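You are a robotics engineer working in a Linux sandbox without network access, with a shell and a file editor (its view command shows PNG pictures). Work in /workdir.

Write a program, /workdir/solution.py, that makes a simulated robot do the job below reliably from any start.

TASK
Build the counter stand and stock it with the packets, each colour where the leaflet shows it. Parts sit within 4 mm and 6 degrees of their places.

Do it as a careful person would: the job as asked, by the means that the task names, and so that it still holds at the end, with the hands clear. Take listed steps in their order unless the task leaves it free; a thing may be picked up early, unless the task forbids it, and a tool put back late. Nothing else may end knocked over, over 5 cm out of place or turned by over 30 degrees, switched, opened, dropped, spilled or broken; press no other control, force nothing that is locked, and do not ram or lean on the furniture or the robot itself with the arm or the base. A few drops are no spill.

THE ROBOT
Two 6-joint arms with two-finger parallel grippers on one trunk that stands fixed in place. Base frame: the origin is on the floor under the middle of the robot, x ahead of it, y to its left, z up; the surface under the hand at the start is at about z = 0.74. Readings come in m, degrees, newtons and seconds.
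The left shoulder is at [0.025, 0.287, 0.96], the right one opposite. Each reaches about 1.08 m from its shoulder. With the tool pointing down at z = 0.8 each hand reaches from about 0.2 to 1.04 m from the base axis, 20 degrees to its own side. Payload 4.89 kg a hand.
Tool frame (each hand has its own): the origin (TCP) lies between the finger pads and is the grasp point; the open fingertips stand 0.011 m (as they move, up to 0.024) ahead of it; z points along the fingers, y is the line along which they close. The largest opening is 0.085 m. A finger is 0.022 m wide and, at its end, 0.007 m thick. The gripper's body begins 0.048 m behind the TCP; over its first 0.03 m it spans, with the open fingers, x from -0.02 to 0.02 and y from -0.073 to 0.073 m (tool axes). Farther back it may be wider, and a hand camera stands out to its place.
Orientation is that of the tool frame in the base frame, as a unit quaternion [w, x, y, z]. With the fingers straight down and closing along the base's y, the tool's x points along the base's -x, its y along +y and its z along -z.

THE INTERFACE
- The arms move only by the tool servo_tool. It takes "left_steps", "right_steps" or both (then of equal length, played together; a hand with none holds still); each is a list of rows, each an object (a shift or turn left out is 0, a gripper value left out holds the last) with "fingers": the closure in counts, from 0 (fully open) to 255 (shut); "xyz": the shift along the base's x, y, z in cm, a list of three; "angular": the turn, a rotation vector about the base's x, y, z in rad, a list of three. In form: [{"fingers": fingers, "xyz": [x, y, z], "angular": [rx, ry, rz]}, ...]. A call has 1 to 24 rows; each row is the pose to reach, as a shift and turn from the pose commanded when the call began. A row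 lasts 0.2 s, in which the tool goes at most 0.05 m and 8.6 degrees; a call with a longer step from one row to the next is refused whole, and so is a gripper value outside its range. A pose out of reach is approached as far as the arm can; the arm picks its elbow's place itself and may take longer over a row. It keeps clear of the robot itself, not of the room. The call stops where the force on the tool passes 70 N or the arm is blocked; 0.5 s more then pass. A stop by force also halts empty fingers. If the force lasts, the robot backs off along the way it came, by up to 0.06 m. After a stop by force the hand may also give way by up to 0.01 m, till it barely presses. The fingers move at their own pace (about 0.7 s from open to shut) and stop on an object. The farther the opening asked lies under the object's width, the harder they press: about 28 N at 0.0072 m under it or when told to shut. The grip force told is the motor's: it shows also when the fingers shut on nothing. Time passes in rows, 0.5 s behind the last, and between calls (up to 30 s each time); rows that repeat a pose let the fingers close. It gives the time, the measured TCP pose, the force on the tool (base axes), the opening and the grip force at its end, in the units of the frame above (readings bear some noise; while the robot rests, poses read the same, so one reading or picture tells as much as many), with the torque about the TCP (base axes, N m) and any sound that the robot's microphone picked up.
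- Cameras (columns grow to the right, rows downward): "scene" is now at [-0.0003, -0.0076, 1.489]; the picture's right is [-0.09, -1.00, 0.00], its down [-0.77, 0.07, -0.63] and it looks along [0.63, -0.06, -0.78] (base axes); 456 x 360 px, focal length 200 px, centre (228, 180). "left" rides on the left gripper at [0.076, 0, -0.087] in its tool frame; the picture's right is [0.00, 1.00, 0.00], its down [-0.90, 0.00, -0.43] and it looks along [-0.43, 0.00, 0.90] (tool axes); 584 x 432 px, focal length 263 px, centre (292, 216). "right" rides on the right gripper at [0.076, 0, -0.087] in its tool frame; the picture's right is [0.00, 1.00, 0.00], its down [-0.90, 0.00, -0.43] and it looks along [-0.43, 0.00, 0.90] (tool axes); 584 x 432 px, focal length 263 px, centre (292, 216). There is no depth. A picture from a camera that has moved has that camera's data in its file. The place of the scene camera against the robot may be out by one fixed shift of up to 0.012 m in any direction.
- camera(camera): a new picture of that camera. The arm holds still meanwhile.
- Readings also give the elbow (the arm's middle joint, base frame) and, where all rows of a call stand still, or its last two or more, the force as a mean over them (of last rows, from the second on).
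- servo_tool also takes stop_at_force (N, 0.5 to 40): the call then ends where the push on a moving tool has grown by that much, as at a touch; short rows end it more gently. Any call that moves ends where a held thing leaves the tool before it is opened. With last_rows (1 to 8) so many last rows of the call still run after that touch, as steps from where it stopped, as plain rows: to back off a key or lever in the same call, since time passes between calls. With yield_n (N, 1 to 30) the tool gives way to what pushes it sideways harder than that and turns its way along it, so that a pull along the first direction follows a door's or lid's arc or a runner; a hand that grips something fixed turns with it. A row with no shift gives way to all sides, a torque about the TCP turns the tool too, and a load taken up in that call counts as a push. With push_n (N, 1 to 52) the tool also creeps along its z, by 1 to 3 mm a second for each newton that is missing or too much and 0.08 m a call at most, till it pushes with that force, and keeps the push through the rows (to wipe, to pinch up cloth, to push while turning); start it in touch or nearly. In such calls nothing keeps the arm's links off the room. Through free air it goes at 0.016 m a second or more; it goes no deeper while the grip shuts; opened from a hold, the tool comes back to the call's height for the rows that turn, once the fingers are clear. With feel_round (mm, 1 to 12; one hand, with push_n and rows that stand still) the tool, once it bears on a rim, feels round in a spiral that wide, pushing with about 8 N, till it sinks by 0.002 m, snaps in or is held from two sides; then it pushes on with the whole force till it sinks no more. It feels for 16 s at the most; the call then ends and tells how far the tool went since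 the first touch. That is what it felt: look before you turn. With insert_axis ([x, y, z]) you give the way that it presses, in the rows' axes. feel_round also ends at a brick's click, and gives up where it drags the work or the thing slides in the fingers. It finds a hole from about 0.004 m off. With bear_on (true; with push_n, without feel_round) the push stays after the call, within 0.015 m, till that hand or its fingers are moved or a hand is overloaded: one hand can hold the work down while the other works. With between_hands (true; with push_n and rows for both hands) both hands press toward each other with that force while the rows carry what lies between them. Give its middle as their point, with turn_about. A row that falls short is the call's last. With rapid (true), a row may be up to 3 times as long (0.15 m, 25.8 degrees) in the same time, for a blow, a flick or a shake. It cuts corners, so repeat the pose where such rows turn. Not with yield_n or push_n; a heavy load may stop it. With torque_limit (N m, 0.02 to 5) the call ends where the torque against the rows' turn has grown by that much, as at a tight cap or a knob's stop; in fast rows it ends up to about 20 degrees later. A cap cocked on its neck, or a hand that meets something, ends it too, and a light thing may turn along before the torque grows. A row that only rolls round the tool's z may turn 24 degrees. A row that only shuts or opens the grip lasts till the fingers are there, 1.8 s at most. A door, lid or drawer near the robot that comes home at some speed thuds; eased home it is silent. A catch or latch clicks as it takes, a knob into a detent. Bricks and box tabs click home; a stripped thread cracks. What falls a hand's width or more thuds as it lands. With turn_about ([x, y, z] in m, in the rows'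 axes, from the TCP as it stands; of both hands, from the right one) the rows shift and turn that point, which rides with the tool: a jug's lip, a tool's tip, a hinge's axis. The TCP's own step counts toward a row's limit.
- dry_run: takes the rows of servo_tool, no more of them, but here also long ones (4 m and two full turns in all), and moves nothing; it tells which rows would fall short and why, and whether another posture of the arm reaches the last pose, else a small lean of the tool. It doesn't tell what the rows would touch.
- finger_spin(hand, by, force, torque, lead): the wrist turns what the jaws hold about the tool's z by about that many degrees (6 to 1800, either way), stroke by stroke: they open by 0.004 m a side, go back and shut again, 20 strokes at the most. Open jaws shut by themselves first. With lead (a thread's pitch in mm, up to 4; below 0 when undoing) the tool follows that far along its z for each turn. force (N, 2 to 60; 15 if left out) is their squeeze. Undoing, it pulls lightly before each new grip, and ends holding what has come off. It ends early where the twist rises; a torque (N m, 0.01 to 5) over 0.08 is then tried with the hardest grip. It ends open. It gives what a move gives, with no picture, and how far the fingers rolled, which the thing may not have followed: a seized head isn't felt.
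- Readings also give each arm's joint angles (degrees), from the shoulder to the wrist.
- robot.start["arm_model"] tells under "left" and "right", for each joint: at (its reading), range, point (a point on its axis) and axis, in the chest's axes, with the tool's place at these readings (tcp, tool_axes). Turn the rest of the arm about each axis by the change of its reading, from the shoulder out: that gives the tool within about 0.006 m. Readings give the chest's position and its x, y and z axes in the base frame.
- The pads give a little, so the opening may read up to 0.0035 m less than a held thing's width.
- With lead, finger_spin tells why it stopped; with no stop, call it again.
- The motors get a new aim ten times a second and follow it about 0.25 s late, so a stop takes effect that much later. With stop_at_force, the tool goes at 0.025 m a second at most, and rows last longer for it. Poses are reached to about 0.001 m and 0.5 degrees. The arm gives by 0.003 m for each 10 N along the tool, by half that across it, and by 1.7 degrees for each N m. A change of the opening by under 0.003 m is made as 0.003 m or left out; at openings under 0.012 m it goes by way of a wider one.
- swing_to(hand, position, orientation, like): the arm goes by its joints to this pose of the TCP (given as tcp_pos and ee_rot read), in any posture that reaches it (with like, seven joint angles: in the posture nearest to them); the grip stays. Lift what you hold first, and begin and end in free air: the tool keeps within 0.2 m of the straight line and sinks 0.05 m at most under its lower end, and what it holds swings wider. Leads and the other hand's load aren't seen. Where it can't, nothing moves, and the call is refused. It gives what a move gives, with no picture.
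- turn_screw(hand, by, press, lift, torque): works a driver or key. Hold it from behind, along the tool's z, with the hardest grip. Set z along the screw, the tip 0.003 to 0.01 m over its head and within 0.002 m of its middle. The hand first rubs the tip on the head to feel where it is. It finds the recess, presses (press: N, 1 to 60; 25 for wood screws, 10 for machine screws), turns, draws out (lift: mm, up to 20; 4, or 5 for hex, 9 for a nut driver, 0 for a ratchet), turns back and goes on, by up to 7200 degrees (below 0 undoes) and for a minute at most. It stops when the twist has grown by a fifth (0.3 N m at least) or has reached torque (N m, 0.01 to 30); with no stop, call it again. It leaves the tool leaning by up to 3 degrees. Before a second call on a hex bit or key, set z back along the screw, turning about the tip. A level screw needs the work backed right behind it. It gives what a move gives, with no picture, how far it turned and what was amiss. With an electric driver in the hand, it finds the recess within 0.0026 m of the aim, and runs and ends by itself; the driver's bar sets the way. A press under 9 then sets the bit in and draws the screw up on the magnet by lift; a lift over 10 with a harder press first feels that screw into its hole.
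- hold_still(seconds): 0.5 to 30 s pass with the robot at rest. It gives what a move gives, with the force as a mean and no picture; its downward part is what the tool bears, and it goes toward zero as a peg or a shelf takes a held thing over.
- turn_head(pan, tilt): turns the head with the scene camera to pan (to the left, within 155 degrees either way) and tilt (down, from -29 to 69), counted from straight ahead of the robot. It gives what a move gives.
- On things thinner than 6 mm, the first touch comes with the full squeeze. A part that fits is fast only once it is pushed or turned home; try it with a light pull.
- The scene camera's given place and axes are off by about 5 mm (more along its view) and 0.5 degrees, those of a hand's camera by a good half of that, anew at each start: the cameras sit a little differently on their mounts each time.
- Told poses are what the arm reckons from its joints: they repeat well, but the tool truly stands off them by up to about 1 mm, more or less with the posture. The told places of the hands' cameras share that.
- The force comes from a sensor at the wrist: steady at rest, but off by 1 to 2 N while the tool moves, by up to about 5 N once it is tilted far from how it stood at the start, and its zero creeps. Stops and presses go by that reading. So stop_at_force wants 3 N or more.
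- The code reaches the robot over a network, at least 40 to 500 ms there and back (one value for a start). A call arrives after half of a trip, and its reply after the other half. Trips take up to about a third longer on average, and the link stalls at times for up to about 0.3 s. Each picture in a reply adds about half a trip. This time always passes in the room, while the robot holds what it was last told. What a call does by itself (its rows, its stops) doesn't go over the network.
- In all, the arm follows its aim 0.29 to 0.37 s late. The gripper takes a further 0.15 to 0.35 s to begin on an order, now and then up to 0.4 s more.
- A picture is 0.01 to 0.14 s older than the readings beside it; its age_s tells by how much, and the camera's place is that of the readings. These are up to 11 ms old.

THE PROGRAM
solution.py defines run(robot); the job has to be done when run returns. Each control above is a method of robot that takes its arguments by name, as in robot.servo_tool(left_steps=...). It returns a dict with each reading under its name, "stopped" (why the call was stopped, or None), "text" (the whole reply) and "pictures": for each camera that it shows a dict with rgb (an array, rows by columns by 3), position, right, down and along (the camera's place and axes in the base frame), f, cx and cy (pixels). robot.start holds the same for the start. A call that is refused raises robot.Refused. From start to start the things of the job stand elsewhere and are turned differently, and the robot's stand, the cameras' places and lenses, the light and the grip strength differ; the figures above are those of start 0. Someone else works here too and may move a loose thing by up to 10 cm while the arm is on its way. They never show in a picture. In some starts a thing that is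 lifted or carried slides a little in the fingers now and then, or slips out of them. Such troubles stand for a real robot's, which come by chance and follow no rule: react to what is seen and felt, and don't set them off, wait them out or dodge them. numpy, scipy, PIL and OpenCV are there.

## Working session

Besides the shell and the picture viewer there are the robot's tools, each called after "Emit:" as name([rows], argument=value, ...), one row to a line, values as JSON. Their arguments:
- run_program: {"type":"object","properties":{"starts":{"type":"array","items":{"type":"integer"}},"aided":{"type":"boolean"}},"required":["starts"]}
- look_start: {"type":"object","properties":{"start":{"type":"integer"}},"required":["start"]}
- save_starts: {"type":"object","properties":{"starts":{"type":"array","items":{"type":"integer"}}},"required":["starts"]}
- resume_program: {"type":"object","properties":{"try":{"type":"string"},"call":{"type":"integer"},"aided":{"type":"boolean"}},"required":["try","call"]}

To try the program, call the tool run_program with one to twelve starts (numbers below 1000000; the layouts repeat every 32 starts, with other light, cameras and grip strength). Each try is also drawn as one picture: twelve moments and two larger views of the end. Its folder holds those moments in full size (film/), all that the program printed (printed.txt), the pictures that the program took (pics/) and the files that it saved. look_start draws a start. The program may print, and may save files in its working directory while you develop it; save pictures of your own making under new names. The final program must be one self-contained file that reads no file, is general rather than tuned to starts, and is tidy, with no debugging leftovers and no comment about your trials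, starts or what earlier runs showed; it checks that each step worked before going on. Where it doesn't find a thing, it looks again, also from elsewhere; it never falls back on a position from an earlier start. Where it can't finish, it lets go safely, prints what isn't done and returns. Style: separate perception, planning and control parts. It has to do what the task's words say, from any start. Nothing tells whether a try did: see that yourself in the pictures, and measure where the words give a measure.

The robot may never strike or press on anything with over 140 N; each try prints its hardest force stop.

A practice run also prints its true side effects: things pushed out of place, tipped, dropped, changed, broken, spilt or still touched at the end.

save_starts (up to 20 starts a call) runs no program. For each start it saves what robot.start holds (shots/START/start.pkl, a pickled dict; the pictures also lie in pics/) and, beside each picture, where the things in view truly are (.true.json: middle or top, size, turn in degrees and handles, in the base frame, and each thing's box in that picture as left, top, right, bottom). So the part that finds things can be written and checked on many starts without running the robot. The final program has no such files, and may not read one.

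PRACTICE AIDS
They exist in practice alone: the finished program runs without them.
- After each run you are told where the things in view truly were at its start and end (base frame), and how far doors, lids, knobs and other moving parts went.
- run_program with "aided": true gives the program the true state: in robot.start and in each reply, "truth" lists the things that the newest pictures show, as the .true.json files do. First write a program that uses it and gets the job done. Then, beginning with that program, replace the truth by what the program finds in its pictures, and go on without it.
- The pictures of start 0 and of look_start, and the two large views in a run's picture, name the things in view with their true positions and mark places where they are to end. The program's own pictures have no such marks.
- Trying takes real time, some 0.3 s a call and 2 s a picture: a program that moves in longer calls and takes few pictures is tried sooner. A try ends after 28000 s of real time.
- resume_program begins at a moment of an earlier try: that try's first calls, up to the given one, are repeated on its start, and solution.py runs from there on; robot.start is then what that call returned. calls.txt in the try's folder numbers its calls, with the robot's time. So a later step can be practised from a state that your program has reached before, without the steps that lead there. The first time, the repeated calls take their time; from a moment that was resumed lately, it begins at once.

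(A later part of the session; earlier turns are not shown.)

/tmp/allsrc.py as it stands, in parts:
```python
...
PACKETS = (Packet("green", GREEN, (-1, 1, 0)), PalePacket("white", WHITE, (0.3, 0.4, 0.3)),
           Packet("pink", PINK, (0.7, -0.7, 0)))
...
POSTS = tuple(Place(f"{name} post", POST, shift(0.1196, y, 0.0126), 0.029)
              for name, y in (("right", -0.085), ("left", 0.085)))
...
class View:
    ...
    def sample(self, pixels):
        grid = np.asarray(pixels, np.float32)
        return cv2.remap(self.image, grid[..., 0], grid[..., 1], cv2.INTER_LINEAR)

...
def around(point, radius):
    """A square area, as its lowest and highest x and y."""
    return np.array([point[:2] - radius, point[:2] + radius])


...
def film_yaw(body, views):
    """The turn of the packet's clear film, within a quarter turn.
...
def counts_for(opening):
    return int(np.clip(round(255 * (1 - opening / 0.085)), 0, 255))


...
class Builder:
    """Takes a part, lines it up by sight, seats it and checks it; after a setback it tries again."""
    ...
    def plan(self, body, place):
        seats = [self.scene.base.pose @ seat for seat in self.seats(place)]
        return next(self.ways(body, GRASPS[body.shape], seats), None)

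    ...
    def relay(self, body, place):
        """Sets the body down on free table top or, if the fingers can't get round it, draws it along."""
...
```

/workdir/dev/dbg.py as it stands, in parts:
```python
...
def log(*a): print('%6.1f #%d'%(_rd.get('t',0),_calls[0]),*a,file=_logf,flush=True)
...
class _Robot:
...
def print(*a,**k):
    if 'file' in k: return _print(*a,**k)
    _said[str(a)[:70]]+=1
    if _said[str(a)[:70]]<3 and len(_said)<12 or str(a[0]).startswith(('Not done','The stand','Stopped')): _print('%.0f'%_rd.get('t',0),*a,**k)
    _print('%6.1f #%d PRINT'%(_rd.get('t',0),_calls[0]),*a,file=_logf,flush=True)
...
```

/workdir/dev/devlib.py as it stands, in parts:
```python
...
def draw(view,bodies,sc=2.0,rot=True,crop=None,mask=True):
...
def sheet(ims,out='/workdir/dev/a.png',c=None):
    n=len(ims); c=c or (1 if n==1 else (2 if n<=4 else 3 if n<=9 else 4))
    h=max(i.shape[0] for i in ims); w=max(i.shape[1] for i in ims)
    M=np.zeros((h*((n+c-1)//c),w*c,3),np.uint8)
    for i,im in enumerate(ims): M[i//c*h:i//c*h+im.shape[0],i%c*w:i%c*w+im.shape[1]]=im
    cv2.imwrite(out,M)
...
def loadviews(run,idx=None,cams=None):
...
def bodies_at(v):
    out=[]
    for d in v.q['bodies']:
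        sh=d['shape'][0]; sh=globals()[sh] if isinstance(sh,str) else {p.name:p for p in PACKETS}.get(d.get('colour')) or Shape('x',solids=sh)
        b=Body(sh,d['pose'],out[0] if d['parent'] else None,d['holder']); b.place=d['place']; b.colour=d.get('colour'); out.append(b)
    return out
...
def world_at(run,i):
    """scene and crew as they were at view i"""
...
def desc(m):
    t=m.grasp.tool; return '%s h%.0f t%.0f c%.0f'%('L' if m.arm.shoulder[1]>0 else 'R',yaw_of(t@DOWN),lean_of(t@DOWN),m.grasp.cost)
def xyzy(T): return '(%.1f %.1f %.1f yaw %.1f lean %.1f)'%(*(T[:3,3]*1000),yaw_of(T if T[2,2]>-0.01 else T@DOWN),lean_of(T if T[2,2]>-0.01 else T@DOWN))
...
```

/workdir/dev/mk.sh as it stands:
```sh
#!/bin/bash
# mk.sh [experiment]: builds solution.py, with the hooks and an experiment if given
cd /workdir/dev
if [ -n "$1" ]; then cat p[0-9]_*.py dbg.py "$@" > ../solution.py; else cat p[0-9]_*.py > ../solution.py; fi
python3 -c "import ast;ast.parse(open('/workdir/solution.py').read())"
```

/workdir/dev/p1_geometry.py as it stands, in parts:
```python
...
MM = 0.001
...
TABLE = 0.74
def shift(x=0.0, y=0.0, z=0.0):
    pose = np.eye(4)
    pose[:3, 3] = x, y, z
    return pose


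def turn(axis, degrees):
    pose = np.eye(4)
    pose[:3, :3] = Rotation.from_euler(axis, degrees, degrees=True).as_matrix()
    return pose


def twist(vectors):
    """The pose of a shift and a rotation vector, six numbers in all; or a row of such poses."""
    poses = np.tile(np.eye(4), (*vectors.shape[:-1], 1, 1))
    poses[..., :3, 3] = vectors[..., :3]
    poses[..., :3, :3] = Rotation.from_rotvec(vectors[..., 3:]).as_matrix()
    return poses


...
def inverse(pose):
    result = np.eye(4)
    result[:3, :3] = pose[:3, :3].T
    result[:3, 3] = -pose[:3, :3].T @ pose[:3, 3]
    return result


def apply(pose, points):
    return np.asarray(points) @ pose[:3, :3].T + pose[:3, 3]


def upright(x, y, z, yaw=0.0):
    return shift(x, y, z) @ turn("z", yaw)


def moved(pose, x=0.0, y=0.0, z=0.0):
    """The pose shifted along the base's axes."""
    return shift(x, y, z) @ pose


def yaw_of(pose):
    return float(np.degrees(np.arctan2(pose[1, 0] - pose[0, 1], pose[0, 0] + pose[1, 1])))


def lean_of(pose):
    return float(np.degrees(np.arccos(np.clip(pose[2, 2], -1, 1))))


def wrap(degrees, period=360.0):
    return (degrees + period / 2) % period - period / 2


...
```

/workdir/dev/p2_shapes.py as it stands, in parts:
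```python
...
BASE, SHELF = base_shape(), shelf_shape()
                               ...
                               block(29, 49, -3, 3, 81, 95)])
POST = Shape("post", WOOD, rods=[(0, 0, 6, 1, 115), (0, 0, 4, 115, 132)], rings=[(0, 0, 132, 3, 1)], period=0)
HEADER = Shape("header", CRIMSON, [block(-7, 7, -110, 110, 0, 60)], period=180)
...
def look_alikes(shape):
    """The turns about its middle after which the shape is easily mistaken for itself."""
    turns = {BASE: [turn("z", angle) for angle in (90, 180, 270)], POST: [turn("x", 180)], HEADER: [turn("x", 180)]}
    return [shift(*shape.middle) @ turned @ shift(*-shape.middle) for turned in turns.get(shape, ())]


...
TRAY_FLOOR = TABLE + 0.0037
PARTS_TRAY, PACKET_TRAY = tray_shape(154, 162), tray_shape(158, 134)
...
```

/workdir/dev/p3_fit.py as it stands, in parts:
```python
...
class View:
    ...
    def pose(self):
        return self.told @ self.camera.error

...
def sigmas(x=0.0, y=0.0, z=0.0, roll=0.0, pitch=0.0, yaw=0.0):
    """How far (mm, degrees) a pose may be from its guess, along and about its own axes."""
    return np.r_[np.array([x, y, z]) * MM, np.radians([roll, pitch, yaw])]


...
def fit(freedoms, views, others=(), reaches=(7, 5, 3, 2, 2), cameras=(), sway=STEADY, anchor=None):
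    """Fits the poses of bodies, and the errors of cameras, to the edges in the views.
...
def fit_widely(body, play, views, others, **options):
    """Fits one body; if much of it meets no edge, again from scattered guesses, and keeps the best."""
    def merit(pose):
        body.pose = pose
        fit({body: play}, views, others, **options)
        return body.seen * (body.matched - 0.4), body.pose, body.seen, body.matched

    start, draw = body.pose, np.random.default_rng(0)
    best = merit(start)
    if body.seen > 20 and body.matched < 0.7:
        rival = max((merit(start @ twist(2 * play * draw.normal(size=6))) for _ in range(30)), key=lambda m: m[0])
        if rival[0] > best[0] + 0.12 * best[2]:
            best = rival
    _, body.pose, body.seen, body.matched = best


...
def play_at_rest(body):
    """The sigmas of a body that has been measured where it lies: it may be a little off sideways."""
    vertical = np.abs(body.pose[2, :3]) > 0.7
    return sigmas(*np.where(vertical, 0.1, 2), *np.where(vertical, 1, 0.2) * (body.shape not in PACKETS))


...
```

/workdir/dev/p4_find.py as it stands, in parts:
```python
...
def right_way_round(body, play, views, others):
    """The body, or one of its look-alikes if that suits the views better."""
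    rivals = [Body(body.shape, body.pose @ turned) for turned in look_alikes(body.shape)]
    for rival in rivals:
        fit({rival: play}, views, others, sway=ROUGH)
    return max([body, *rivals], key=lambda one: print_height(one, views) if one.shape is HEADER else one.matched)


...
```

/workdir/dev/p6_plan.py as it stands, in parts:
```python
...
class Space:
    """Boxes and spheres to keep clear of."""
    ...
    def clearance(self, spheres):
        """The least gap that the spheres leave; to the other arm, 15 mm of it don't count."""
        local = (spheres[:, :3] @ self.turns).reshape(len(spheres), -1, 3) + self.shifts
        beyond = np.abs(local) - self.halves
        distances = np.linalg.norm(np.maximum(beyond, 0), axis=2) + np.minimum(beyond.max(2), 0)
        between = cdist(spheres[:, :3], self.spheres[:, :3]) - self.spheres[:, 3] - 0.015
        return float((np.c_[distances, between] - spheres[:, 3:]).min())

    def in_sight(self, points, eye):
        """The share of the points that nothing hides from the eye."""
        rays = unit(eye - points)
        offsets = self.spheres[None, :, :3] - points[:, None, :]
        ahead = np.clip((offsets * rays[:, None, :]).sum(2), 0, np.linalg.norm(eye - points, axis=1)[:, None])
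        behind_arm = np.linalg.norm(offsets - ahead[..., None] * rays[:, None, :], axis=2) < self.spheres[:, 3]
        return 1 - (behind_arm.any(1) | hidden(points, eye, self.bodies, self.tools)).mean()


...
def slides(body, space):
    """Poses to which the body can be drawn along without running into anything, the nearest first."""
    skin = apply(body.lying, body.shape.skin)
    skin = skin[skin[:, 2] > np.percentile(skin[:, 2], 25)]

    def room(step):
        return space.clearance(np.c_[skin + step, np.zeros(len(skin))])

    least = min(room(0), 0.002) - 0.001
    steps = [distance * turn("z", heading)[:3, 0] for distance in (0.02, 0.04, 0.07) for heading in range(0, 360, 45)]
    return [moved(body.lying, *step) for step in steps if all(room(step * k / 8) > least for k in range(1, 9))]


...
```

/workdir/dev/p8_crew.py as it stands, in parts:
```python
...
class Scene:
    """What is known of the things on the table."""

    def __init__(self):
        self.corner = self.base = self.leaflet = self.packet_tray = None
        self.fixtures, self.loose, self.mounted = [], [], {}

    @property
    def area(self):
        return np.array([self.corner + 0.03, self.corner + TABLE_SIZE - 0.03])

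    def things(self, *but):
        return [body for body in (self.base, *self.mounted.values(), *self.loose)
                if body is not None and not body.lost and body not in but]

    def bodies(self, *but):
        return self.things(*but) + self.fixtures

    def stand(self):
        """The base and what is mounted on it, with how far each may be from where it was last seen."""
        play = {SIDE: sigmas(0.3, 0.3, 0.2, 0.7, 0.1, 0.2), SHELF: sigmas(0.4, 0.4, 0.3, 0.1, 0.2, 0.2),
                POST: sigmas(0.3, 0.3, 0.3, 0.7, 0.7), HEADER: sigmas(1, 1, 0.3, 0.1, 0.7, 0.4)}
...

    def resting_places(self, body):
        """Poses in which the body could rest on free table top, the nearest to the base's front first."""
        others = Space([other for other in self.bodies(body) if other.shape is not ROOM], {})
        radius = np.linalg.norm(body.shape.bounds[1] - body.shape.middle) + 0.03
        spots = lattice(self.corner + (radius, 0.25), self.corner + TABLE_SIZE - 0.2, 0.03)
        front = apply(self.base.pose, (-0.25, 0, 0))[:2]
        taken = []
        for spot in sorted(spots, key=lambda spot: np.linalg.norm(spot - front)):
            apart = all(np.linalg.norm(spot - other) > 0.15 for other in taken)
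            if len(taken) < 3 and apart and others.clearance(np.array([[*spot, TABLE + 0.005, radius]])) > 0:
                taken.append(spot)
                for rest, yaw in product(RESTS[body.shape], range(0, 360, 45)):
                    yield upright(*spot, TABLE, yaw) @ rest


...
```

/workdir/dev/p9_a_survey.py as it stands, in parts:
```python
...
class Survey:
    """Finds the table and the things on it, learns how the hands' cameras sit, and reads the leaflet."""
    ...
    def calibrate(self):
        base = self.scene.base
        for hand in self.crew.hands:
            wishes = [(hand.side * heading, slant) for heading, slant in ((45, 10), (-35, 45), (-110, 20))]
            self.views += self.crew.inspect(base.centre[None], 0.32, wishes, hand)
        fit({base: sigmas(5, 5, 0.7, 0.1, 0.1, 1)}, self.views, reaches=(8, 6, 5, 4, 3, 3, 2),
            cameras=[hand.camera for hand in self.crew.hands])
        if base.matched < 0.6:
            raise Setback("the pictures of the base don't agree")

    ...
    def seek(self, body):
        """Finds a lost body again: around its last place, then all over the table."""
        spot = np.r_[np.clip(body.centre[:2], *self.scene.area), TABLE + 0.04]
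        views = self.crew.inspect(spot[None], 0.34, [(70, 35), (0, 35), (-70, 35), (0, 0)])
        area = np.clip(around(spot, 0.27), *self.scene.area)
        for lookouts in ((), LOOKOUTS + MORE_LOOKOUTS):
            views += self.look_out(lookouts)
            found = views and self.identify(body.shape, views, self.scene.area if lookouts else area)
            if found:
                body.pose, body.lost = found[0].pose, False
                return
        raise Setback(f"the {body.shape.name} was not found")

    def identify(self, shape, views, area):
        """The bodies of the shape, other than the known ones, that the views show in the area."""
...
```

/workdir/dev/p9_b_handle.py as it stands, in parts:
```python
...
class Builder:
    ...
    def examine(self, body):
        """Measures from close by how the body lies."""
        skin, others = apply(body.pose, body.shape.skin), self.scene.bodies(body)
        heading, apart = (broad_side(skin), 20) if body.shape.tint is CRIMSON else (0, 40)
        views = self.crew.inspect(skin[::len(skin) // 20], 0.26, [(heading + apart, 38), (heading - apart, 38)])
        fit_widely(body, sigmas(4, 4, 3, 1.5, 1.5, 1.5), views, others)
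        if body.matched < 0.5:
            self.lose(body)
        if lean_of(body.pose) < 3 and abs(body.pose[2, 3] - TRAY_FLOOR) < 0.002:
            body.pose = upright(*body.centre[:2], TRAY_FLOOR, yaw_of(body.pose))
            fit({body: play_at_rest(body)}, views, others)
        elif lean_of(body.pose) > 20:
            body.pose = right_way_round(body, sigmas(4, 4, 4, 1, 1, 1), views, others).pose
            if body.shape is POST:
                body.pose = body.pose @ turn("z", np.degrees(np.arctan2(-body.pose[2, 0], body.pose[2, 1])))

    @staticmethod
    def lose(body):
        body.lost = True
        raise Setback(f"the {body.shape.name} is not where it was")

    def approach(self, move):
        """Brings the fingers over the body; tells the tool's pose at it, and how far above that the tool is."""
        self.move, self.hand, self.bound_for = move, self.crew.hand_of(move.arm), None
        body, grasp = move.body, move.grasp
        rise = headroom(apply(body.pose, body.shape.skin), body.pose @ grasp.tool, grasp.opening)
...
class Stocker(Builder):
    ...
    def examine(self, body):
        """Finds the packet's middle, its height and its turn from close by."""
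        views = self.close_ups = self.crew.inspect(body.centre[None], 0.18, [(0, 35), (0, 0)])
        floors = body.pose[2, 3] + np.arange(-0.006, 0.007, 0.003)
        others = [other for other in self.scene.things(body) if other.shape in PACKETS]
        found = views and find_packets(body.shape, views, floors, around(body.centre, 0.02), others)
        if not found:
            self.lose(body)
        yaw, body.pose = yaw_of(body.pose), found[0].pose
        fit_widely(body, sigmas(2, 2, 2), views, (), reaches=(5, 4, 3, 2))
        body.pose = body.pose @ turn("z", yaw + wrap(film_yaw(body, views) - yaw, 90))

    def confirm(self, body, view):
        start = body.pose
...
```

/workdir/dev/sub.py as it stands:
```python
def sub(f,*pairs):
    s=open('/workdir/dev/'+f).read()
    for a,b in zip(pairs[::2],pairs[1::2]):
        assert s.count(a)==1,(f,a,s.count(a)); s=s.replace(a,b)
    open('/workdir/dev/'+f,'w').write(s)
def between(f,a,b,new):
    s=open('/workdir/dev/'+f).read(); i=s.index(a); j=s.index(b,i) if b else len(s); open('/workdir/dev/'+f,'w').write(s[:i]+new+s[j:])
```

```bash
cd /workdir/runs; grep -H -B3 "left the tool" 014_*/log.txt 018_*/log.txt | grep "  [LR] " | cut -c1-220; for d in 014_start70 014_start73 018_start75 018_start80 020_start92 020_start75; do grep -A1 " R 1 f 255.* w [34]\.[0-9] " $d/log.txt | cut -c1-200; done
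```

```text
014_start67/log.txt: 114.6 #53   L 11 f None  (786.0 233.7 852.8 yaw -1.0 lean 4.4) d [-31.92 132.69  -1.2 ] F [ 0.   0.8 -0.3] w 0.0 g 18.1 stopped in row 6 (left hand): the held thing left the tool; the commanded pose 
014_start71/log.txt-  72.3 #32   R 18 f None  (439.6 -444.8 1040.2 yaw 0.2 lean 0.1) d [-0.4  0.2  0.2] F [ 0.2  0.2 -0.4] w 85.1 g 0.2
014_start71/log.txt:  76.5 #33   L 18 f None  (693.0 -182.0 841.2 yaw -0.2 lean 11.5) d [ 0.05 -0.3   0.21] F [-0.5 -0.2  0.8] w 0.0 g 16.9 stopped in row 18 (left hand): the held thing left the tool; the commanded pose 
014_start73/log.txt- 353.7 #169   L 13 f None  (640.8 247.6 987.8 yaw -14.9 lean 19.3) d [-0.92 -0.34 -0.71] F [-0.6  0.3 -1.3] w 32.0 g 0.0
014_start73/log.txt- 356.9 #170   L 12 f None  (439.5 559.4 1039.5 yaw -0.1 lean 0.4) d [-0.5 -0.6 -0.5] F [ 0.  -0.4  0.2] w 32.0 g 0.1
014_start73/log.txt: 359.1 #171   R 15 f None  (901.7 -457.4 955.7 yaw -91.0 lean 0.5) d [  13.83 -233.92    2.27] F [ 0.   0.  -0.4] w 0.0 g 26.8 heard: thud stopped in row 7 (right hand): the held thing left the tool; 
018_start79/log.txt- 919.6 #507   R 2 f None  (714.3 -221.0 796.7 yaw 59.9 lean 12.0) d [0.87 0.   0.21] F [-0.3 -0.9 -0.4] w 72.4 g 0.0
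018_start79/log.txt- 921.9 #508   R 7 f None {'stop_at_force': 5} (714.1 -221.0 768.9 yaw 59.8 lean 12.0) d [0.67 0.   1.12] F [ 0.3 -0.2  3.2] M [0.05, -0.03, 0.04] w 72.8 g 1.1
018_start79/log.txt: 923.1 #509   R 1 f 99  (714.0 -221.2 767.4 yaw 59.8 lean 12.0) d [ 0.57 -0.2  -0.38] F [ 0.  -0.8 -0.8] w 51.6 g 0.1 stopped in row 1 (right hand): the held thing left the tool; the commanded pose is
018_start81/log.txt- 908.5 #504   R 2 f None  (705.4 -412.1 797.4 yaw 64.3 lean 0.6) d [-0.37 -0.54 -0.01] F [0.4 0.3 0.4] w 70.3 g 0.1
018_start81/log.txt- 910.7 #505   R 7 f None {'stop_at_force': 5} (705.2 -412.3 769.0 yaw 64.3 lean 0.6) d [-0.57 -0.74 -0.06] F [-0.3 -0.3  1. ] M [0.04, -0.05, 0.0] w 70.3 g 0.0
018_start81/log.txt- 912.2 #506   R 1 f 99  (705.3 -412.0 771.1 yaw 64.3 lean 0.7) d [-0.47 -0.44  2.04] F [-0.5 -0.3  5. ] w 54.8 g 5.8
018_start81/log.txt: 913.5 #507   R 6 f None  (705.0 -412.1 793.9 yaw 64.3 lean 0.5) d [ -0.77  -0.54 -15.16] F [-0.2  0.4  0.5] w 52.4 g 0.1 stopped in row 4 (right hand): the held thing left the tool; the commanded pos
 134.9 #77   R 1 f 255  (750.8 60.7 772.4 yaw 85.5 lean 0.7) d [-0.21 -0.23 -0.17] F [0.1 0.  1.8] w 4.0 g 21.4
 136.8 #78   R 6 f None  (750.2 60.4 811.8 yaw 85.5 lean 0.7) d [-0.81 -0.53 -0.77] F [-0.1 -0.3 -1.1] w 4.0 g 21.8
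 171.8 #82   R 1 f 255  (736.0 10.7 772.2 yaw -90.0 lean 0.2) d [ 0.6  -0.26  1.94] F [0.  0.1 4.9] w 3.9 g 31.6
 173.8 #83   R 6 f None  (735.6 10.3 809.6 yaw -90.0 lean 0.1) d [ 0.2  -0.66 -0.66] F [-0.1  0.  -1.2] w 3.9 g 31.0
 184.1 #93   R 1 f 255  (639.4 -0.1 773.9 yaw 88.5 lean 0.4) d [ 0.4   0.32 -0.36] F [-0.1 -0.2  0.7] w 4.1 g 41.0
 186.1 #94   R 6 f None  (638.6 0.2 813.6 yaw 88.5 lean 0.2) d [-0.4   0.62 -0.66] F [ 0.4  0.1 -0.6] w 4.1 g 41.4
 184.6 #90   R 1 f 255  (661.1 61.2 775.0 yaw 89.6 lean 0.6) d [-0.17  0.72 -0.42] F [-0.1 -0.1  0.9] w 3.9 g 36.0
 186.6 #91   R 6 f None  (661.0 61.2 814.9 yaw 89.5 lean 0.7) d [-0.27  0.72 -0.52] F [ 0.5  0.3 -0.4] w 3.9 g 36.5
 180.1 #94   R 1 f 255  (741.9 9.6 774.5 yaw 91.9 lean 0.5) d [-0.15 -0.59  0.15] F [-0.2 -0.4  1.1] w 4.0 g 26.4
 182.0 #95   R 6 f None  (741.9 9.5 814.3 yaw 91.9 lean 0.5) d [-0.15 -0.69 -0.05] F [ 0.  -0.4 -0.4] w 4.0 g 26.5
 197.5 #93   R 1 f 255  (709.6 -3.6 772.4 yaw 88.7 lean 0.3) d [0.24 0.11 0.1 ] F [0.4 0.  0.8] w 4.1 g 41.2
 199.6 #94   R 6 f None  (709.4 -3.6 812.2 yaw 88.7 lean 0.3) d [ 0.04  0.11 -0.1 ] F [ 0.1 -0.1 -0.7] w 4.1 g 40.7
```

```bash
cd /workdir/runs; awk '$1>470 && $1<620' 020_start75/log.txt | grep -v "view\|PARK" | grep -v "  [LR] .* f 0 " | cut -c1-230 | head -40; cd ../dev; cat > t.py <<'EOF'
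exec(open('/workdir/dev/devlib.py').read())
V,c=loadviews('020:82',[55,66,33]); W,c=loadviews('020:85',[33])
sheet([draw(v,bodies_at(v),1.2) for v in [*V.values(),*W.values()]])
EOF
python3 t.py
```

```text
 472.6 #231   L 13 f None  (428.3 201.4 928.0 yaw -40.6 lean 0.2) d [-0.63 -0.1  -0.61] F [ 0.  -0.2  1.1] w 35.9 g 0.2
 475.8 #232   L 12 f None  (439.9 559.8 1039.8 yaw 0.1 lean 0.4) d [-0.1 -0.2 -0.2] F [0.3 0.5 0.8] w 35.9 g 0.0
 484.6 #236    wide [81, 82] 0.8s post  (407.7 -158.8 743.3 yaw 1.0 lean 90.3) by [-7.24 -2.08  0.29  0.27 -0.08  1.06] seen 178 m 0.81
 484.6 #236    fit [81, 82] 0.0s
 484.6 #236        post  (408.3 -290.6 740.7 yaw -1.4 lean 89.5) by [0.82 1.99 1.21 0.22 0.27 0.  ] seen 178 m 0.76
 484.6 #236 RELAY post left post
 484.6 #236 DRAG 
 499.7 #237   R 12 f None  (439.5 -520.3 1040.4 yaw 0.1 lean 0.3) d [-0.5 -0.3  0.4] F [0.  0.6 0.2] w 85.1 g 0.0
 503.8 #238   L 12 f 255  (422.7 146.7 909.6 yaw -23.7 lean 0.1) d [-0.2   0.2  -0.16] F [0.1 0.9 0.8] w 0.0 g 33.6
 507.0 #239   L 12 f 255  (408.0 -224.8 792.8 yaw -44.9 lean 0.3) d [0.44 0.49 0.09] F [0.5 0.3 0.2] w 0.0 g 34.4
 507.0 #240    fit [83] 0.0s
 507.0 #240        post  (407.4 -160.2 743.3 yaw 0.0 lean 90.3) by [-0.28 -0.    1.44 -0.01  0.11  0.  ] seen 71 m 0.94
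 508.5 #241   L 2 f None  (407.8 -226.4 792.8 yaw -44.9 lean 0.2) d [0.38 0.32 0.08] F [0.  0.7 0.6] w 0.0 g 33.4
 510.2 #242   L 4 f None  (407.7 -226.4 778.2 yaw -44.9 lean 0.2) d [0.29 0.32 0.48] F [0.2 0.4 0.6] w 0.0 g 34.3
 512.4 #243   L 21 f None {'stop_at_force': 3} (407.2 -226.3 775.0 yaw -44.9 lean 0.3) d [-0.21  0.42  7.78] F [1.1 0.4 1.5] M [-0.08, 0.15, 0.03] w 0.0 g 34.7 stopped in row 8 (left hand): the force on the tool changed by as much
 514.4 #244   L 6 f None {'push_n': 4} (427.9 -225.0 775.6 yaw -44.9 lean 0.2) d [ 0.42 -0.14  0.59] F [-0.8 -1.1  3.5] M [-0.08, -0.05, 0.03] w 0.0 g 34.0
 516.0 #245   L 4 f None  (428.0 -225.1 794.4 yaw -44.9 lean 0.3) d [ 0.1 -0.1 -1.2] F [0.9 0.4 0.8] w 0.0 g 34.3
 516.0 #245 EXAMINE post
 519.4 #246   L 12 f None  (433.2 188.1 922.5 yaw -21.5 lean 0.3) d [-1.09 -0.19 -1.55] F [0.2 0.2 0.2] w 0.0 g 34.4
 522.6 #247   L 12 f None  (439.4 560.1 1039.5 yaw -0.3 lean 0.3) d [-0.6  0.1 -0.5] F [ 1.  -0.4  0.2] w 0.0 g 33.8
 530.4 #251    wide [84, 85] 0.8s post  (415.0 -157.6 739.1 yaw -0.4 lean 87.7) by [-12.67  -4.19  -1.19  -2.56  -1.09   0.76] seen 133 m 0.80
 530.4 #251    fit [84, 85] 0.0s
 530.4 #251        post  (412.6 -289.4 743.6 yaw 179.5 lean 87.8) by [0.29 0.78 1.08 0.09 0.13 0.  ] seen 127 m 0.65
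 530.4 #251 RELAY post left post
 530.4 #251 DRAG 
 545.9 #252   R 12 f None  (439.6 -520.3 1040.1 yaw -0.1 lean 0.3) d [-0.4 -0.3  0.1] F [ 0.4  0.4 -0.1] w 85.1 g 0.0
 549.1 #253   L 12 f 255  (425.4 146.5 908.7 yaw -0.2 lean 0.3) d [-0.59 -0.74 -1.21] F [0.5 0.5 0.8] w 0.0 g 33.8
 552.5 #254   L 12 f 255  (412.9 -223.7 792.4 yaw 0.2 lean 0.1) d [-0.71  0.29 -0.71] F [-0.4  0.   0.1] w 0.0 g 33.6
 552.5 #255    fit [86] 0.0s
 552.5 #255        post  (415.4 -158.8 739.2 yaw -1.4 lean 87.7) by [ 0.42 -0.    1.24  0.01 -0.26 -0.  ] seen 50 m 0.90
 554.0 #256   L 2 f None  (413.7 -225.5 792.6 yaw -0.2 lean 0.1) d [-0.01 -0.26 -0.54] F [0.2 0.4 0.4] w 0.0 g 34.2
 555.7 #257   L 4 f None  (413.6 -225.8 777.9 yaw -0.2 lean 0.1) d [-0.11 -0.56 -0.24] F [ 0.  -0.1  0.5] w 0.0 g 33.8
 558.5 #258   L 21 f None {'stop_at_force': 3} (414.0 -224.8 775.0 yaw -0.2 lean 0.1) d [0.29 0.44 7.36] F [0.8 0.1 0.3] M [-0.05, 0.07, 0.05] w 0.0 g 35.1 stopped in row 11 (left hand): the force on the tool changed by as much as
 560.3 #259   L 5 f None {'push_n': 4} (433.8 -224.5 775.1 yaw -0.2 lean 0.3) d [ 0.2  -0.95  0.15] F [-0.7 -1.2  4. ] M [-0.09, 0.02, 0.05] w 0.0 g 34.6
 561.9 #260   L 4 f None  (433.4 -223.9 793.9 yaw -0.2 lean 0.1) d [-0.4  0.6 -1.2] F [-0.2  0.7 -0.4] w 0.0 g 33.9
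 561.9 #260 EXAMINE post
 565.2 #261   L 12 f None  (436.2 188.9 922.7 yaw -0.2 lean 0.3) d [-0.79  0.24 -1.11] F [1.1 0.1 0.1] w 0.0 g 34.0
 568.4 #262   L 12 f None  (439.3 560.4 1038.9 yaw -0.2 lean 0.2) d [-0.7  0.4 -1.1] F [0.2 0.6 0. ] w 0.0 g 33.9
 576.3 #266    wide [87, 88] 0.0s post  (427.0 -157.5 736.6 yaw -1.6 lean 87.3) by [-7.93 -2.52  0.04 -0.42 -0.42  0.  ] seen 75 m 0.96
 576.3 #266    fit [87, 88] 0.0s
```

View /workdir/dev/a.png

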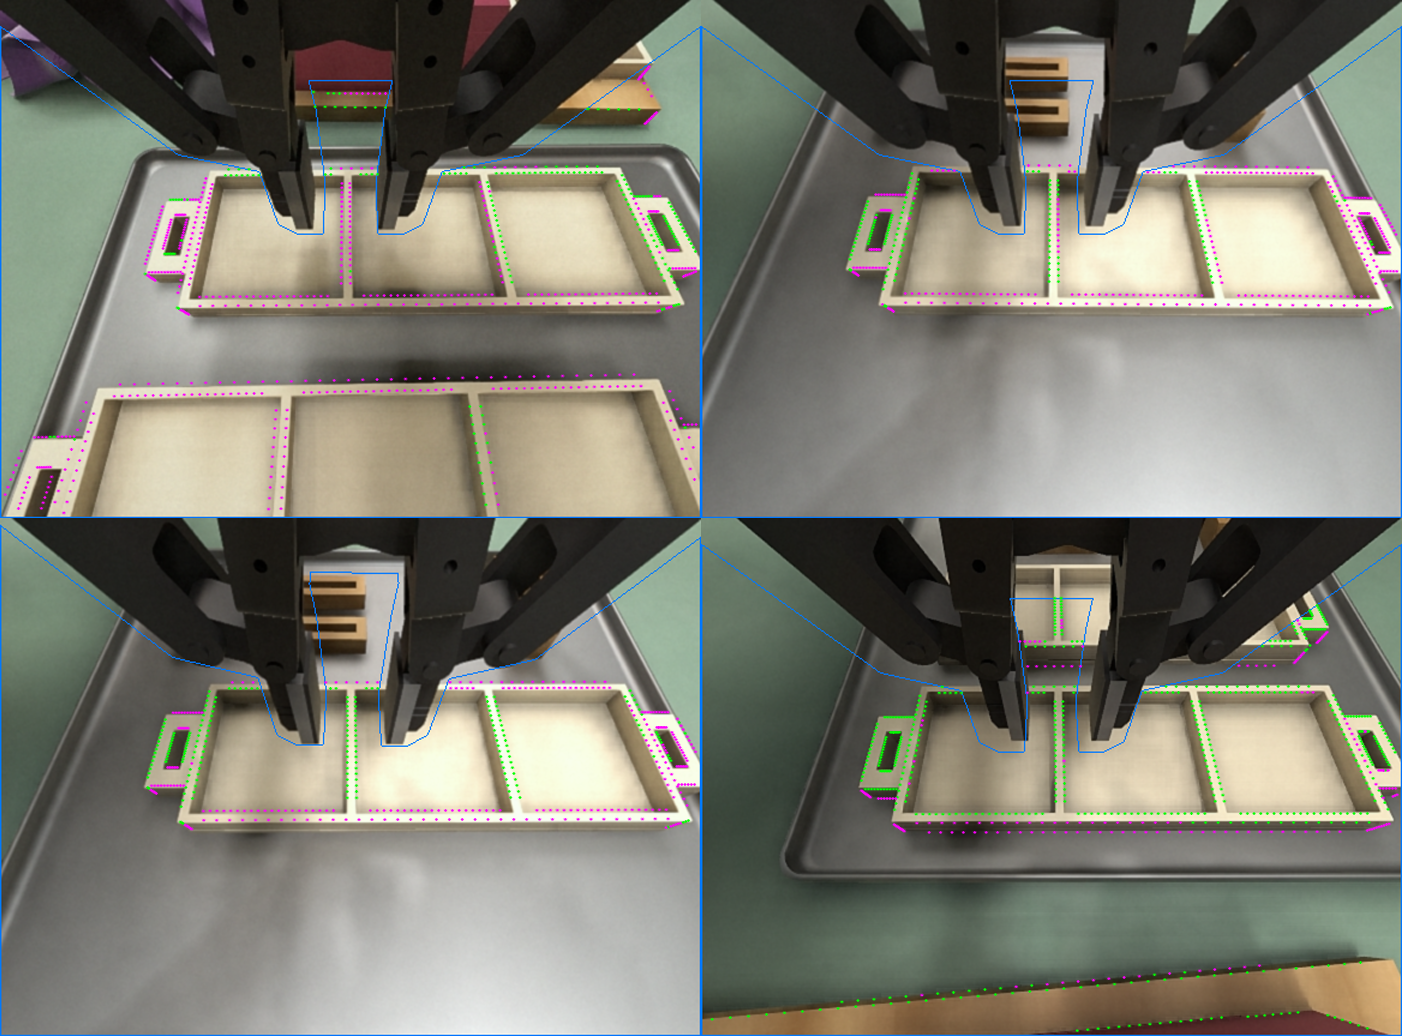

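```bash
cd /workdir/dev; python3 - <<'EOF'
exec(open('/workdir/dev/sub.py').read())
sub('p2_shapes.py','''    turns = {BASE: [turn("z", angle) for angle in (90, 180, 270)], POST: [turn("x", 180)], HEADER: [turn("x", 180)]}
''','''    turns = {BASE: [turn("z", angle) for angle in (90, 180, 270)]}
    turns |= dict.fromkeys((SHELF, POST, HEADER), [turn("x", 180)])
''','rods=[(0, 0, 6, 1, 115)','rods=[(0, 0, 6, 0, 115)')
sub('p3_fit.py','''    @property
    def lying(self):''','''    @property
    def merit(self):
        """How much the last fit spoke for the pose."""
        return self.seen * (self.matched - 0.4)

    @property
    def lying(self):''','''    def merit(pose):
        body.pose = pose
        fit({body: play}, views, others, **options)
        return body.seen * (body.matched - 0.4), body.pose, body.seen, body.matched
''','''    def outcome(pose):
        body.pose = pose
        fit({body: play}, views, others, **options)
        return body.merit, body.pose, body.seen, body.matched
''','best = merit(start)','best = outcome(start)','max((merit(start @','max((outcome(start @')
sub('p4_find.py','if one.shape is HEADER else one.matched)','if one.shape is HEADER else one.merit)')
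sub('p8_crew.py','''    def resting_places(self, body):''','''    def settle(self, body):
        """Sets a body that lies about level on the table or in a tray exactly so; lifts any other out of its support."""
        up, middle, skin = body.pose[2, :3], body.shape.middle, body.shape.skin
        level = body.pose @ shift(*middle) @ twist(np.r_[0, 0, 0, np.cross(np.round(up), up)]) @ shift(*-middle)
        trays = [tray for tray in self.fixtures if tray.shape in (PARTS_TRAY, PACKET_TRAY)]
        in_tray = any((np.abs(apply(inverse(tray.pose), body.centre)) < tray.shape.bounds[1])[:2].all() for tray in trays)
        rise = (TRAY_FLOOR if in_tray else TABLE) - apply(level, skin)[:, 2].min()
        if np.abs(up).max() > np.cos(np.radians(3)) and abs(rise) < 0.004:
            body.pose = moved(level, z=rise)
        else:
            space, poses = Space(self.bodies(body)), [moved(body.pose, z=z * MM) for z in range(5)]
            body.pose = next((pose for pose in poses if space.room_for(apply(pose, skin)) > -MM / 2), body.pose)

    def resting_places(self, body):''')
sub('p6_plan.py','''    def in_sight(self''','''    def room_for(self, points):
        return self.clearance(np.c_[points, np.zeros(len(points))])

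    def in_sight(self''','''
    def room(step):
        return space.clearance(np.c_[skin + step, np.zeros(len(skin))])

    least = min(room(0), 0.002) - 0.001
''','''    least = min(space.room_for(skin), 0.002) - 0.001
''','''    return [moved(body.lying, *step) for step in steps if all(room(step * k / 8) > least for k in range(1, 9))]''',
'''    return [moved(body.lying, *step) for step in steps
            if all(space.room_for(skin + step * k / 8) > least for k in range(1, 9))]''')
between('p9_b_handle.py','        if lean_of(body.pose) < 3 and abs(','    @staticmethod\n    def lose','''        if lean_of(body.pose) > 20:
            body.pose = right_way_round(body, sigmas(4, 4, 4, 1, 1, 1), views, others).pose
        if body.shape is POST and lean_of(body.pose) > 20:
            body.pose = body.pose @ turn("z", np.degrees(np.arctan2(-body.pose[2, 0], body.pose[2, 1])))
        self.scene.settle(body)
        fit({body: play_at_rest(body)}, views, others)

''')
sub('p9_b_handle.py','''        fit_widely(body, sigmas(2, 2, 2), views, (), reaches=(5, 4, 3, 2))
        body.pose = body.pose @ turn("z", yaw + wrap(film_yaw(body, views) - yaw, 90))
''','''        fit_widely(body, sigmas(2, 2, 2), views, (), reaches=(5, 4, 3, 2))
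        body.pose = body.pose @ turn("z", yaw + wrap(film_yaw(body, views) - yaw, 90))
        self.scene.settle(body)
''')
EOF
cat > t.py <<'EOF'
exec(open('/workdir/dev/devlib.py').read())
import re
# measured packet heights against truth
for d in sorted(glob.glob('/workdir/runs/020_*')+glob.glob('/workdir/runs/018_*')):
    L=open(d+'/log.txt').read().split('\n'); z=[]
    for i,l in enumerate(L):
        if 'film yaw' in l:
            m=re.search(r'packet  \(([-\d.]+) ([-\d.]+) ([-\d.]+)',L[i-1])
            if m and ('wide' in L[i-1] or 'fit' in L[i-2] and ',' in L[i-2]): z.append(float(m[3]))
    b=[l for l in L if 'base  (' in l][0]
    print(d[-11:],re.search(r'\(.*?\)',b)[0],z)
EOF
python3 t.py
```

```text
018_start74 (604.9 -64.7 740.4 yaw 0.1 lean 0.1) [743.3, 744.8, 743.3, 738.0, 745.0, 744.4, 744.3, 739.3, 743.0, 743.5, 739.2, 738.5, 739.1, 738.6, 738.7, 738.4, 738.5, 738.7, 738.9]
018_start75 (654.9 -213.8 740.8 yaw 0.1 lean 0.1) [744.0, 745.1, 744.3, 744.9, 740.2, 745.0, 745.4, 744.2, 745.4, 745.3, 745.1, 745.2, 745.2, 745.0, 745.0, 744.9, 745.3]
018_start76 (758.4 -58.6 739.2 yaw -1.6 lean 0.1) [743.0, 737.9, 743.0, 738.8, 740.0, 743.8, 744.1, 743.2, 744.3, 743.2]
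018_start77 (662.8 -119.8 738.7 yaw -2.1 lean 0.3) [742.9, 744.2, 744.1, 743.4, 738.7, 740.3, 743.9, 743.5, 742.9, 739.0, 785.1, 783.3, 789.8, 821.9, 816.5, 831.1]
018_start78 (654.7 -115.0 740.2 yaw 0.0 lean 0.1) []
018_start79 (663.8 -27.0 739.1 yaw 0.3 lean 0.2) [743.7, 744.0, 743.9, 744.0, 744.4, 741.1, 739.4, 740.5, 743.6, 743.5, 743.6, 739.3, 738.6, 738.5, 745.3, 745.7, 750.4, 738.2, 738.5, 738.5, 755.5, 764.5, 764.6, 738.5, 738.6, 738.6]
018_start80 (605.2 -154.5 741.7 yaw 0.4 lean 0.0) [745.0, 745.7, 744.9, 745.3, 742.9, 738.8, 745.1, 741.4, 745.0, 741.0, 741.0, 741.0, 740.9, 740.8, 740.8, 740.9, 741.0, 741.0, 740.8, 740.9, 740.9, 740.8, 741.1, 740.8]
018_start81 (714.8 -14.9 739.7 yaw -0.4 lean 0.2) [743.7, 738.2, 743.8, 744.4, 744.5, 739.4, 739.5, 739.9, 743.3, 744.4, 740.5, 745.2, 744.8]
020_start72 (805.6 48.4 739.0 yaw -0.0 lean 0.6) [739.9, 744.4, 743.1, 742.9, 743.9, 744.7, 740.6, 744.8, 743.0]
020_start75 (655.7 -213.6 738.5 yaw 0.1 lean 0.5) []
020_start82 (656.6 -164.4 738.4 yaw 0.0 lean 0.7) []
020_start85 (655.3 -114.8 741.0 yaw 0.0 lean 0.1) []
020_start89 (655.9 -114.6 738.9 yaw 0.0 lean 0.1) [744.9, 744.1, 744.4, 738.9, 745.0, 744.6, 740.7, 744.8, 744.5]
020_start92 (755.8 -214.1 738.7 yaw -0.0 lean 0.5) [744.6, 744.0, 743.8, 743.8, 740.1, 743.9, 743.8, 744.4, 744.3, 744.0, 743.9]
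```

```bash
cd /workdir/runs; for d in 018_start75 020_start75 020_start82; do awk '/CALIBRATE/{p=1} p{print} /base  \(/{if(p)exit}' $d/log.txt | grep -v view | cut -c1-200; done; grep -h "find base" 018_start75/log.txt 020_start75/log.txt | cut -c1-200
```

```text
  12.8 #10 CALIBRATE
  12.8 #10 PARK right
  16.1 #11   R 3 f None  (439.7 -520.7 1040.0 yaw 0.1 lean 0.2) d [-0.3 -0.7  0. ] F [0.1 0.3 0.4] w 85.1 g 0.1
  19.3 #12   L 11 f 0  (677.8 -173.2 976.3 yaw 59.8 lean 16.8) d [-0.09 -0.44  0.22] F [-0.6  0.1  0.7] w 85.1 g 0.0
  23.8 #14   L 17 f 0  (551.3 -155.3 946.4 yaw -29.8 lean 27.8) d [-0.36 -0.4  -0.44] F [1.5 0.6 0.5] w 85.1 g 0.2
  27.4 #16   L 12 f 0  (653.7 -184.9 979.3 yaw -89.8 lean 3.2) d [-0.36  0.41 -0.12] F [-0.5  0.   1. ] w 85.1 g 0.0
  27.4 #17 PARK left
  30.9 #18   L 12 f None  (534.3 228.6 1013.3 yaw -39.9 lean 1.7) d [-0.89  0.02  0.24] F [ 0.2 -0.4  0. ] w 85.1 g 0.2
  33.9 #19   L 11 f None  (439.3 559.8 1040.2 yaw -0.1 lean 0.2) d [-0.7 -0.2  0.2] F [0.6 0.4 0.2] w 85.1 g 0.0
  37.3 #20   R 12 f 0  (660.8 -220.5 981.2 yaw -45.0 lean 7.0) d [-0.06  0.32  0.11] F [ 0.  -0.4 -0.1] w 85.1 g 0.0
  41.3 #22   R 14 f 0  (552.0 -273.2 946.6 yaw 29.9 lean 28.2) d [ 0.34 -0.05 -0.24] F [ 0.8  1.7 -0.9] w 85.1 g 0.2
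  45.3 #24   R 14 f 0  (661.5 -242.3 979.4 yaw 105.0 lean 3.1) d [ 0.   -0.53 -0.02] F [-0.4  0.1  0.6] w 85.1 g 0.0
  45.3 #25    fit [0, 1, 2, 3, 4, 5, 6, 7, 8, 9, 10] 0.3s ('left', array([-0.67,  0.58,  1.55, -0.  ,  0.41,  0.15])) ('right', array([-0.63,  1.86,  0.51,  0.02, -0.2 ,  0.23]))
  45.3 #25        base  (654.9 -213.8 740.8 yaw 0.1 lean 0.1) by [ 0.78  0.21  0.38  0.04  0.09 -0.1 ] seen 8401 m 0.90
  12.8 #10 CALIBRATE
  12.8 #10 PARK right
  16.3 #11   R 3 f None  (439.9 -520.0 1039.8 yaw -0.5 lean 0.4) d [-0.1  0.  -0.2] F [0.  0.2 0.4] w 85.1 g 0.1
  19.5 #12   L 11 f 0  (682.3 -171.7 970.9 yaw 59.9 lean 16.9) d [ 0.02 -0.32 -0.62] F [0.  0.2 0.6] w 85.1 g 0.0
  24.1 #14   L 17 f 0  (556.1 -153.5 942.8 yaw -29.7 lean 28.0) d [0.05 0.02 0.52] F [1.5 0.3 0.2] w 85.1 g 0.1
  27.6 #16   L 12 f 0  (658.5 -183.3 974.7 yaw -90.3 lean 3.1) d [ 0.05  0.62 -0.16] F [-0.2 -0.3  0.1] w 85.1 g 0.0
  27.6 #17 PARK left
  31.1 #18   L 12 f None  (536.6 229.6 1010.7 yaw -40.0 lean 1.7) d [-0.55  0.3  -0.31] F [ 0.3 -1.1 -0.3] w 85.1 g 0.0
  34.1 #19   L 11 f None  (439.7 559.8 1039.8 yaw -0.1 lean 0.0) d [-0.3 -0.2 -0.2] F [ 0.2  0.2 -0.1] w 85.1 g 0.1
  37.6 #20   R 12 f 0  (665.3 -219.6 976.3 yaw -44.9 lean 7.1) d [ 0.05 -0.16 -0.23] F [0.  0.  0.2] w 85.1 g 0.0
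  41.7 #22   R 14 f 0  (556.5 -271.8 942.6 yaw 30.1 lean 28.0) d [ 0.45 -0.03  0.32] F [ 1.1  1.5 -0.7] w 85.1 g 0.1
  45.7 #24   R 14 f 0  (665.4 -240.6 974.9 yaw 105.1 lean 3.2) d [-0.49 -0.22  0.04] F [-0.6  0.1  0.3] w 85.1 g 0.1
  45.7 #25    fit [0, 1, 2, 3, 4, 5, 6, 7, 8, 9, 10] 0.3s ('left', array([-1.34, -1.41,  3.24, -0.24,  0.5 ,  0.27])) ('right', array([-1.07, -0.88,  2.26, -0.28, -0.15,  0.25]))
  45.7 #25        base  (655.7 -213.6 738.5 yaw 0.1 lean 0.5) by [-3.3  -1.21  2.69 -0.75  1.23 -0.72] seen 8375 m 0.90
  10.3 #10 CALIBRATE
  10.3 #10 PARK right
  13.9 #11   R 4 f None  (439.7 -520.6 1039.7 yaw 0.1 lean 0.2) d [-0.3 -0.6 -0.3] F [ 0.3  0.3 -0.2] w 85.2 g 0.0
  16.6 #12   L 9 f 0  (667.1 -156.0 976.5 yaw 44.9 lean 6.9) d [-0.03 -0.05 -0.36] F [0.2 0.2 0. ] w 85.2 g 0.0
  20.4 #14   L 14 f 0  (558.3 -103.8 942.8 yaw -29.7 lean 28.0) d [ 0.37 -0.18  0.19] F [ 0.3  0.8 -0.1] w 85.2 g 0.1
  24.2 #16   L 14 f 0  (667.5 -134.8 974.7 yaw -105.1 lean 2.8) d [-0.27  0.21 -0.49] F [-0.3 -0.6 -0.3] w 85.2 g 0.1
  24.2 #17 PARK left
  29.4 #18   L 22 f None  (439.6 560.0 1040.5 yaw -0.3 lean 0.2) d [-0.4  0.   0.5] F [-0.2 -0.4 -0.5] w 85.2 g 0.1
  32.9 #19   R 13 f 0  (666.3 -169.1 976.9 yaw -45.3 lean 6.8) d [-0.83  0.44  0.04] F [ 0.  -1.2 -0.5] w 85.2 g 0.1
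  36.8 #21   R 14 f 0  (558.4 -221.8 942.9 yaw 30.0 lean 27.8) d [0.47 0.07 0.29] F [0.6 1.  0.5] w 85.2 g 0.1
  40.6 #23   R 14 f 0  (667.6 -190.7 974.7 yaw 105.0 lean 3.0) d [-0.17 -0.21 -0.49] F [-0.2 -0.4 -0.9] w 85.2 g 0.1
  40.6 #24    fit [0, 1, 2, 3, 4, 5, 6, 7, 8, 9, 10] 0.2s ('left', array([-2.78, -0.94,  1.25, -0.25,  0.1 ,  0.12])) ('right', array([ 0.86, -2.69,  3.83, -0.2 , -0.09, -0.24]))
  40.6 #24        base  (656.6 -164.4 738.4 yaw 0.0 lean 0.7) by [-4.51 -1.94  2.36 -0.82  1.61 -0.58] seen 8525 m 0.90
  12.8 #10    find base [0, 1, 2, 3, 4] 0.6s [('(654.1 -214.0 740.5 yaw 0.2 lean 0.1)', np.float64(0.87))] guesses [0.72, 0.7, 0.7, 0.7, 0.69, 0.69, 0.68]
  12.8 #10    find base [0, 1, 2, 3, 4] 0.7s [('(659.0 -212.3 735.9 yaw 0.8 lean 1.9)', np.float64(0.67))] guesses [0.72, 0.7, 0.7, 0.7, 0.69, 0.69, 0.67]
```

```bash
cd /workdir/dev; python3 - <<'EOF'
exec(open('/workdir/dev/sub.py').read())
sub('p9_a_survey.py','''        base = self.scene.base
        for hand in self.crew.hands:
''','''        """Fits the cameras' errors to pictures of the base, which stands level on the table."""
        base = self.scene.base
        base.pose = upright(*base.pose[:2, 3], TABLE, yaw_of(base.pose))
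        for hand in self.crew.hands:
''','''                body.pose, body.lost = found[0].pose, False
''','''                body.pose, body.lost = found[0].pose, False
                self.scene.settle(body)
''')
EOF
cat > t.py <<'EOF'
exec(open('/workdir/dev/devlib.py').read())
scene,crew,v=world_at('020:82',75)
V,c=loadviews('020:82',[67,68,69,70,75,76]); sv=Survey(crew)
b=[b for b in scene.loose if b.shape is SHELF][0]; b.lost=True
F=sv.identify(SHELF,[V[i] for i in (67,68,69,70)],around(b.centre,.27)); print(xyzy(F[0].pose),lean_of(F[0].pose),F[0].seen,F[0].matched)
r=right_way_round(b,sigmas(4,4,4,1,1,1),[V[75],V[76]],scene.bodies(b)); print(xyzy(r.pose),lean_of(r.pose),r.seen,r.matched); scene.settle(r); print(xyzy(r.pose))
scene,crew,v=world_at('020:75',83); b=[b for b in scene.loose if b.shape is POST][0]; print(xyzy(b.pose),b.pose[2]); scene.settle(b); print(xyzy(b.pose),b.pose[2])
B=Builder(crew,sv); m=B.plan(b,POSTS[1]); print(m and desc(m))
B.take=lambda m:print('take',desc(m)); B.set_down=lambda r:print('down',xyzy(r),r[2]); B.drag=lambda m:print('drag'); t=time.time(); B.relay(b,POSTS[1]); print(time.time()-t)
EOF
python3 t.py
```

```text
(690.4 162.1 741.8 yaw -88.1 lean 0.3) 0.3419852430442748 2123 0.9491285916156382
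(690.2 162.5 740.6 yaw 91.9 lean 0.4) 0.41362378712829645 1027 0.9367088607594937
(690.2 162.4 743.7 yaw 91.9 lean 0.0)
(407.7 -158.8 743.3 yaw -0.1 lean 90.3) [ 0.    1.   -0.    0.74]
(407.7 -158.8 745.4 yaw -0.1 lean 90.0) [ 0.    1.   -0.    0.75]
R h-90 t55 c178
take R h90 t125 c158
down (415.3 -159.0 745.4 yaw 0.0 lean 90.0) [0.   1.   0.   0.75]
4.705915451049805
```

```bash
cd /workdir/dev; cat > e_drop.py <<'EOF'

import random as _random
_D=dict(armed=False,rng=None,todo=None)
_PARTS,_PACKS=2,2
_lu=Builder.line_up
def _lu2(self,target,depth):
    if _D['rng'] is None:
        r=_D['rng']=_random.Random(str(self.crew.robot.start['left_tcp_pos'])+str(self.crew.robot.start['pictures']['scene']['rgb'].sum()))
        _D['todo']=set(r.sample(range(7),_PARTS))|set(r.sample(range(7,16),_PACKS))
    k=len(self.scene.mounted)
    if k in _D['todo']: _D['todo'].discard(k); _D['armed']=self.hand
    try: return _lu(self,target,depth)
    finally: _D['armed']=False
Builder.line_up=_lu2
def _servo(s,**kw):
    h=_D['armed']; key=h and h.name+'_steps'
    _calls[0]+=1
    if h and key in kw and len(kw[key])>7:
        _D['armed']=False; rows=kw[key]; k=_D['rng'].randrange(0,len(rows)-2)
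        rows=[dict(r,**({'fingers':counts_for(h.opening+.02)} if i>=k else {})) for i,r in enumerate(rows[:k+4])]
        s.r.servo_tool(**{key:rows}); _calls[0]+=1
        s.last=s.r.servo_tool(**{key:[{'fingers':255 if h.load.shape not in PACKETS else 99}]}); s.last['stopped']='dropped on purpose'
        log('DROP',h.load.shape.name)
    else: s.last=s.r.servo_tool(**kw)
    _rd['t']=s.last['t']
    return s.last
_Robot.servo_tool=_servo
EOF
./mk.sh e_drop.py
```

```text
(no output)
```

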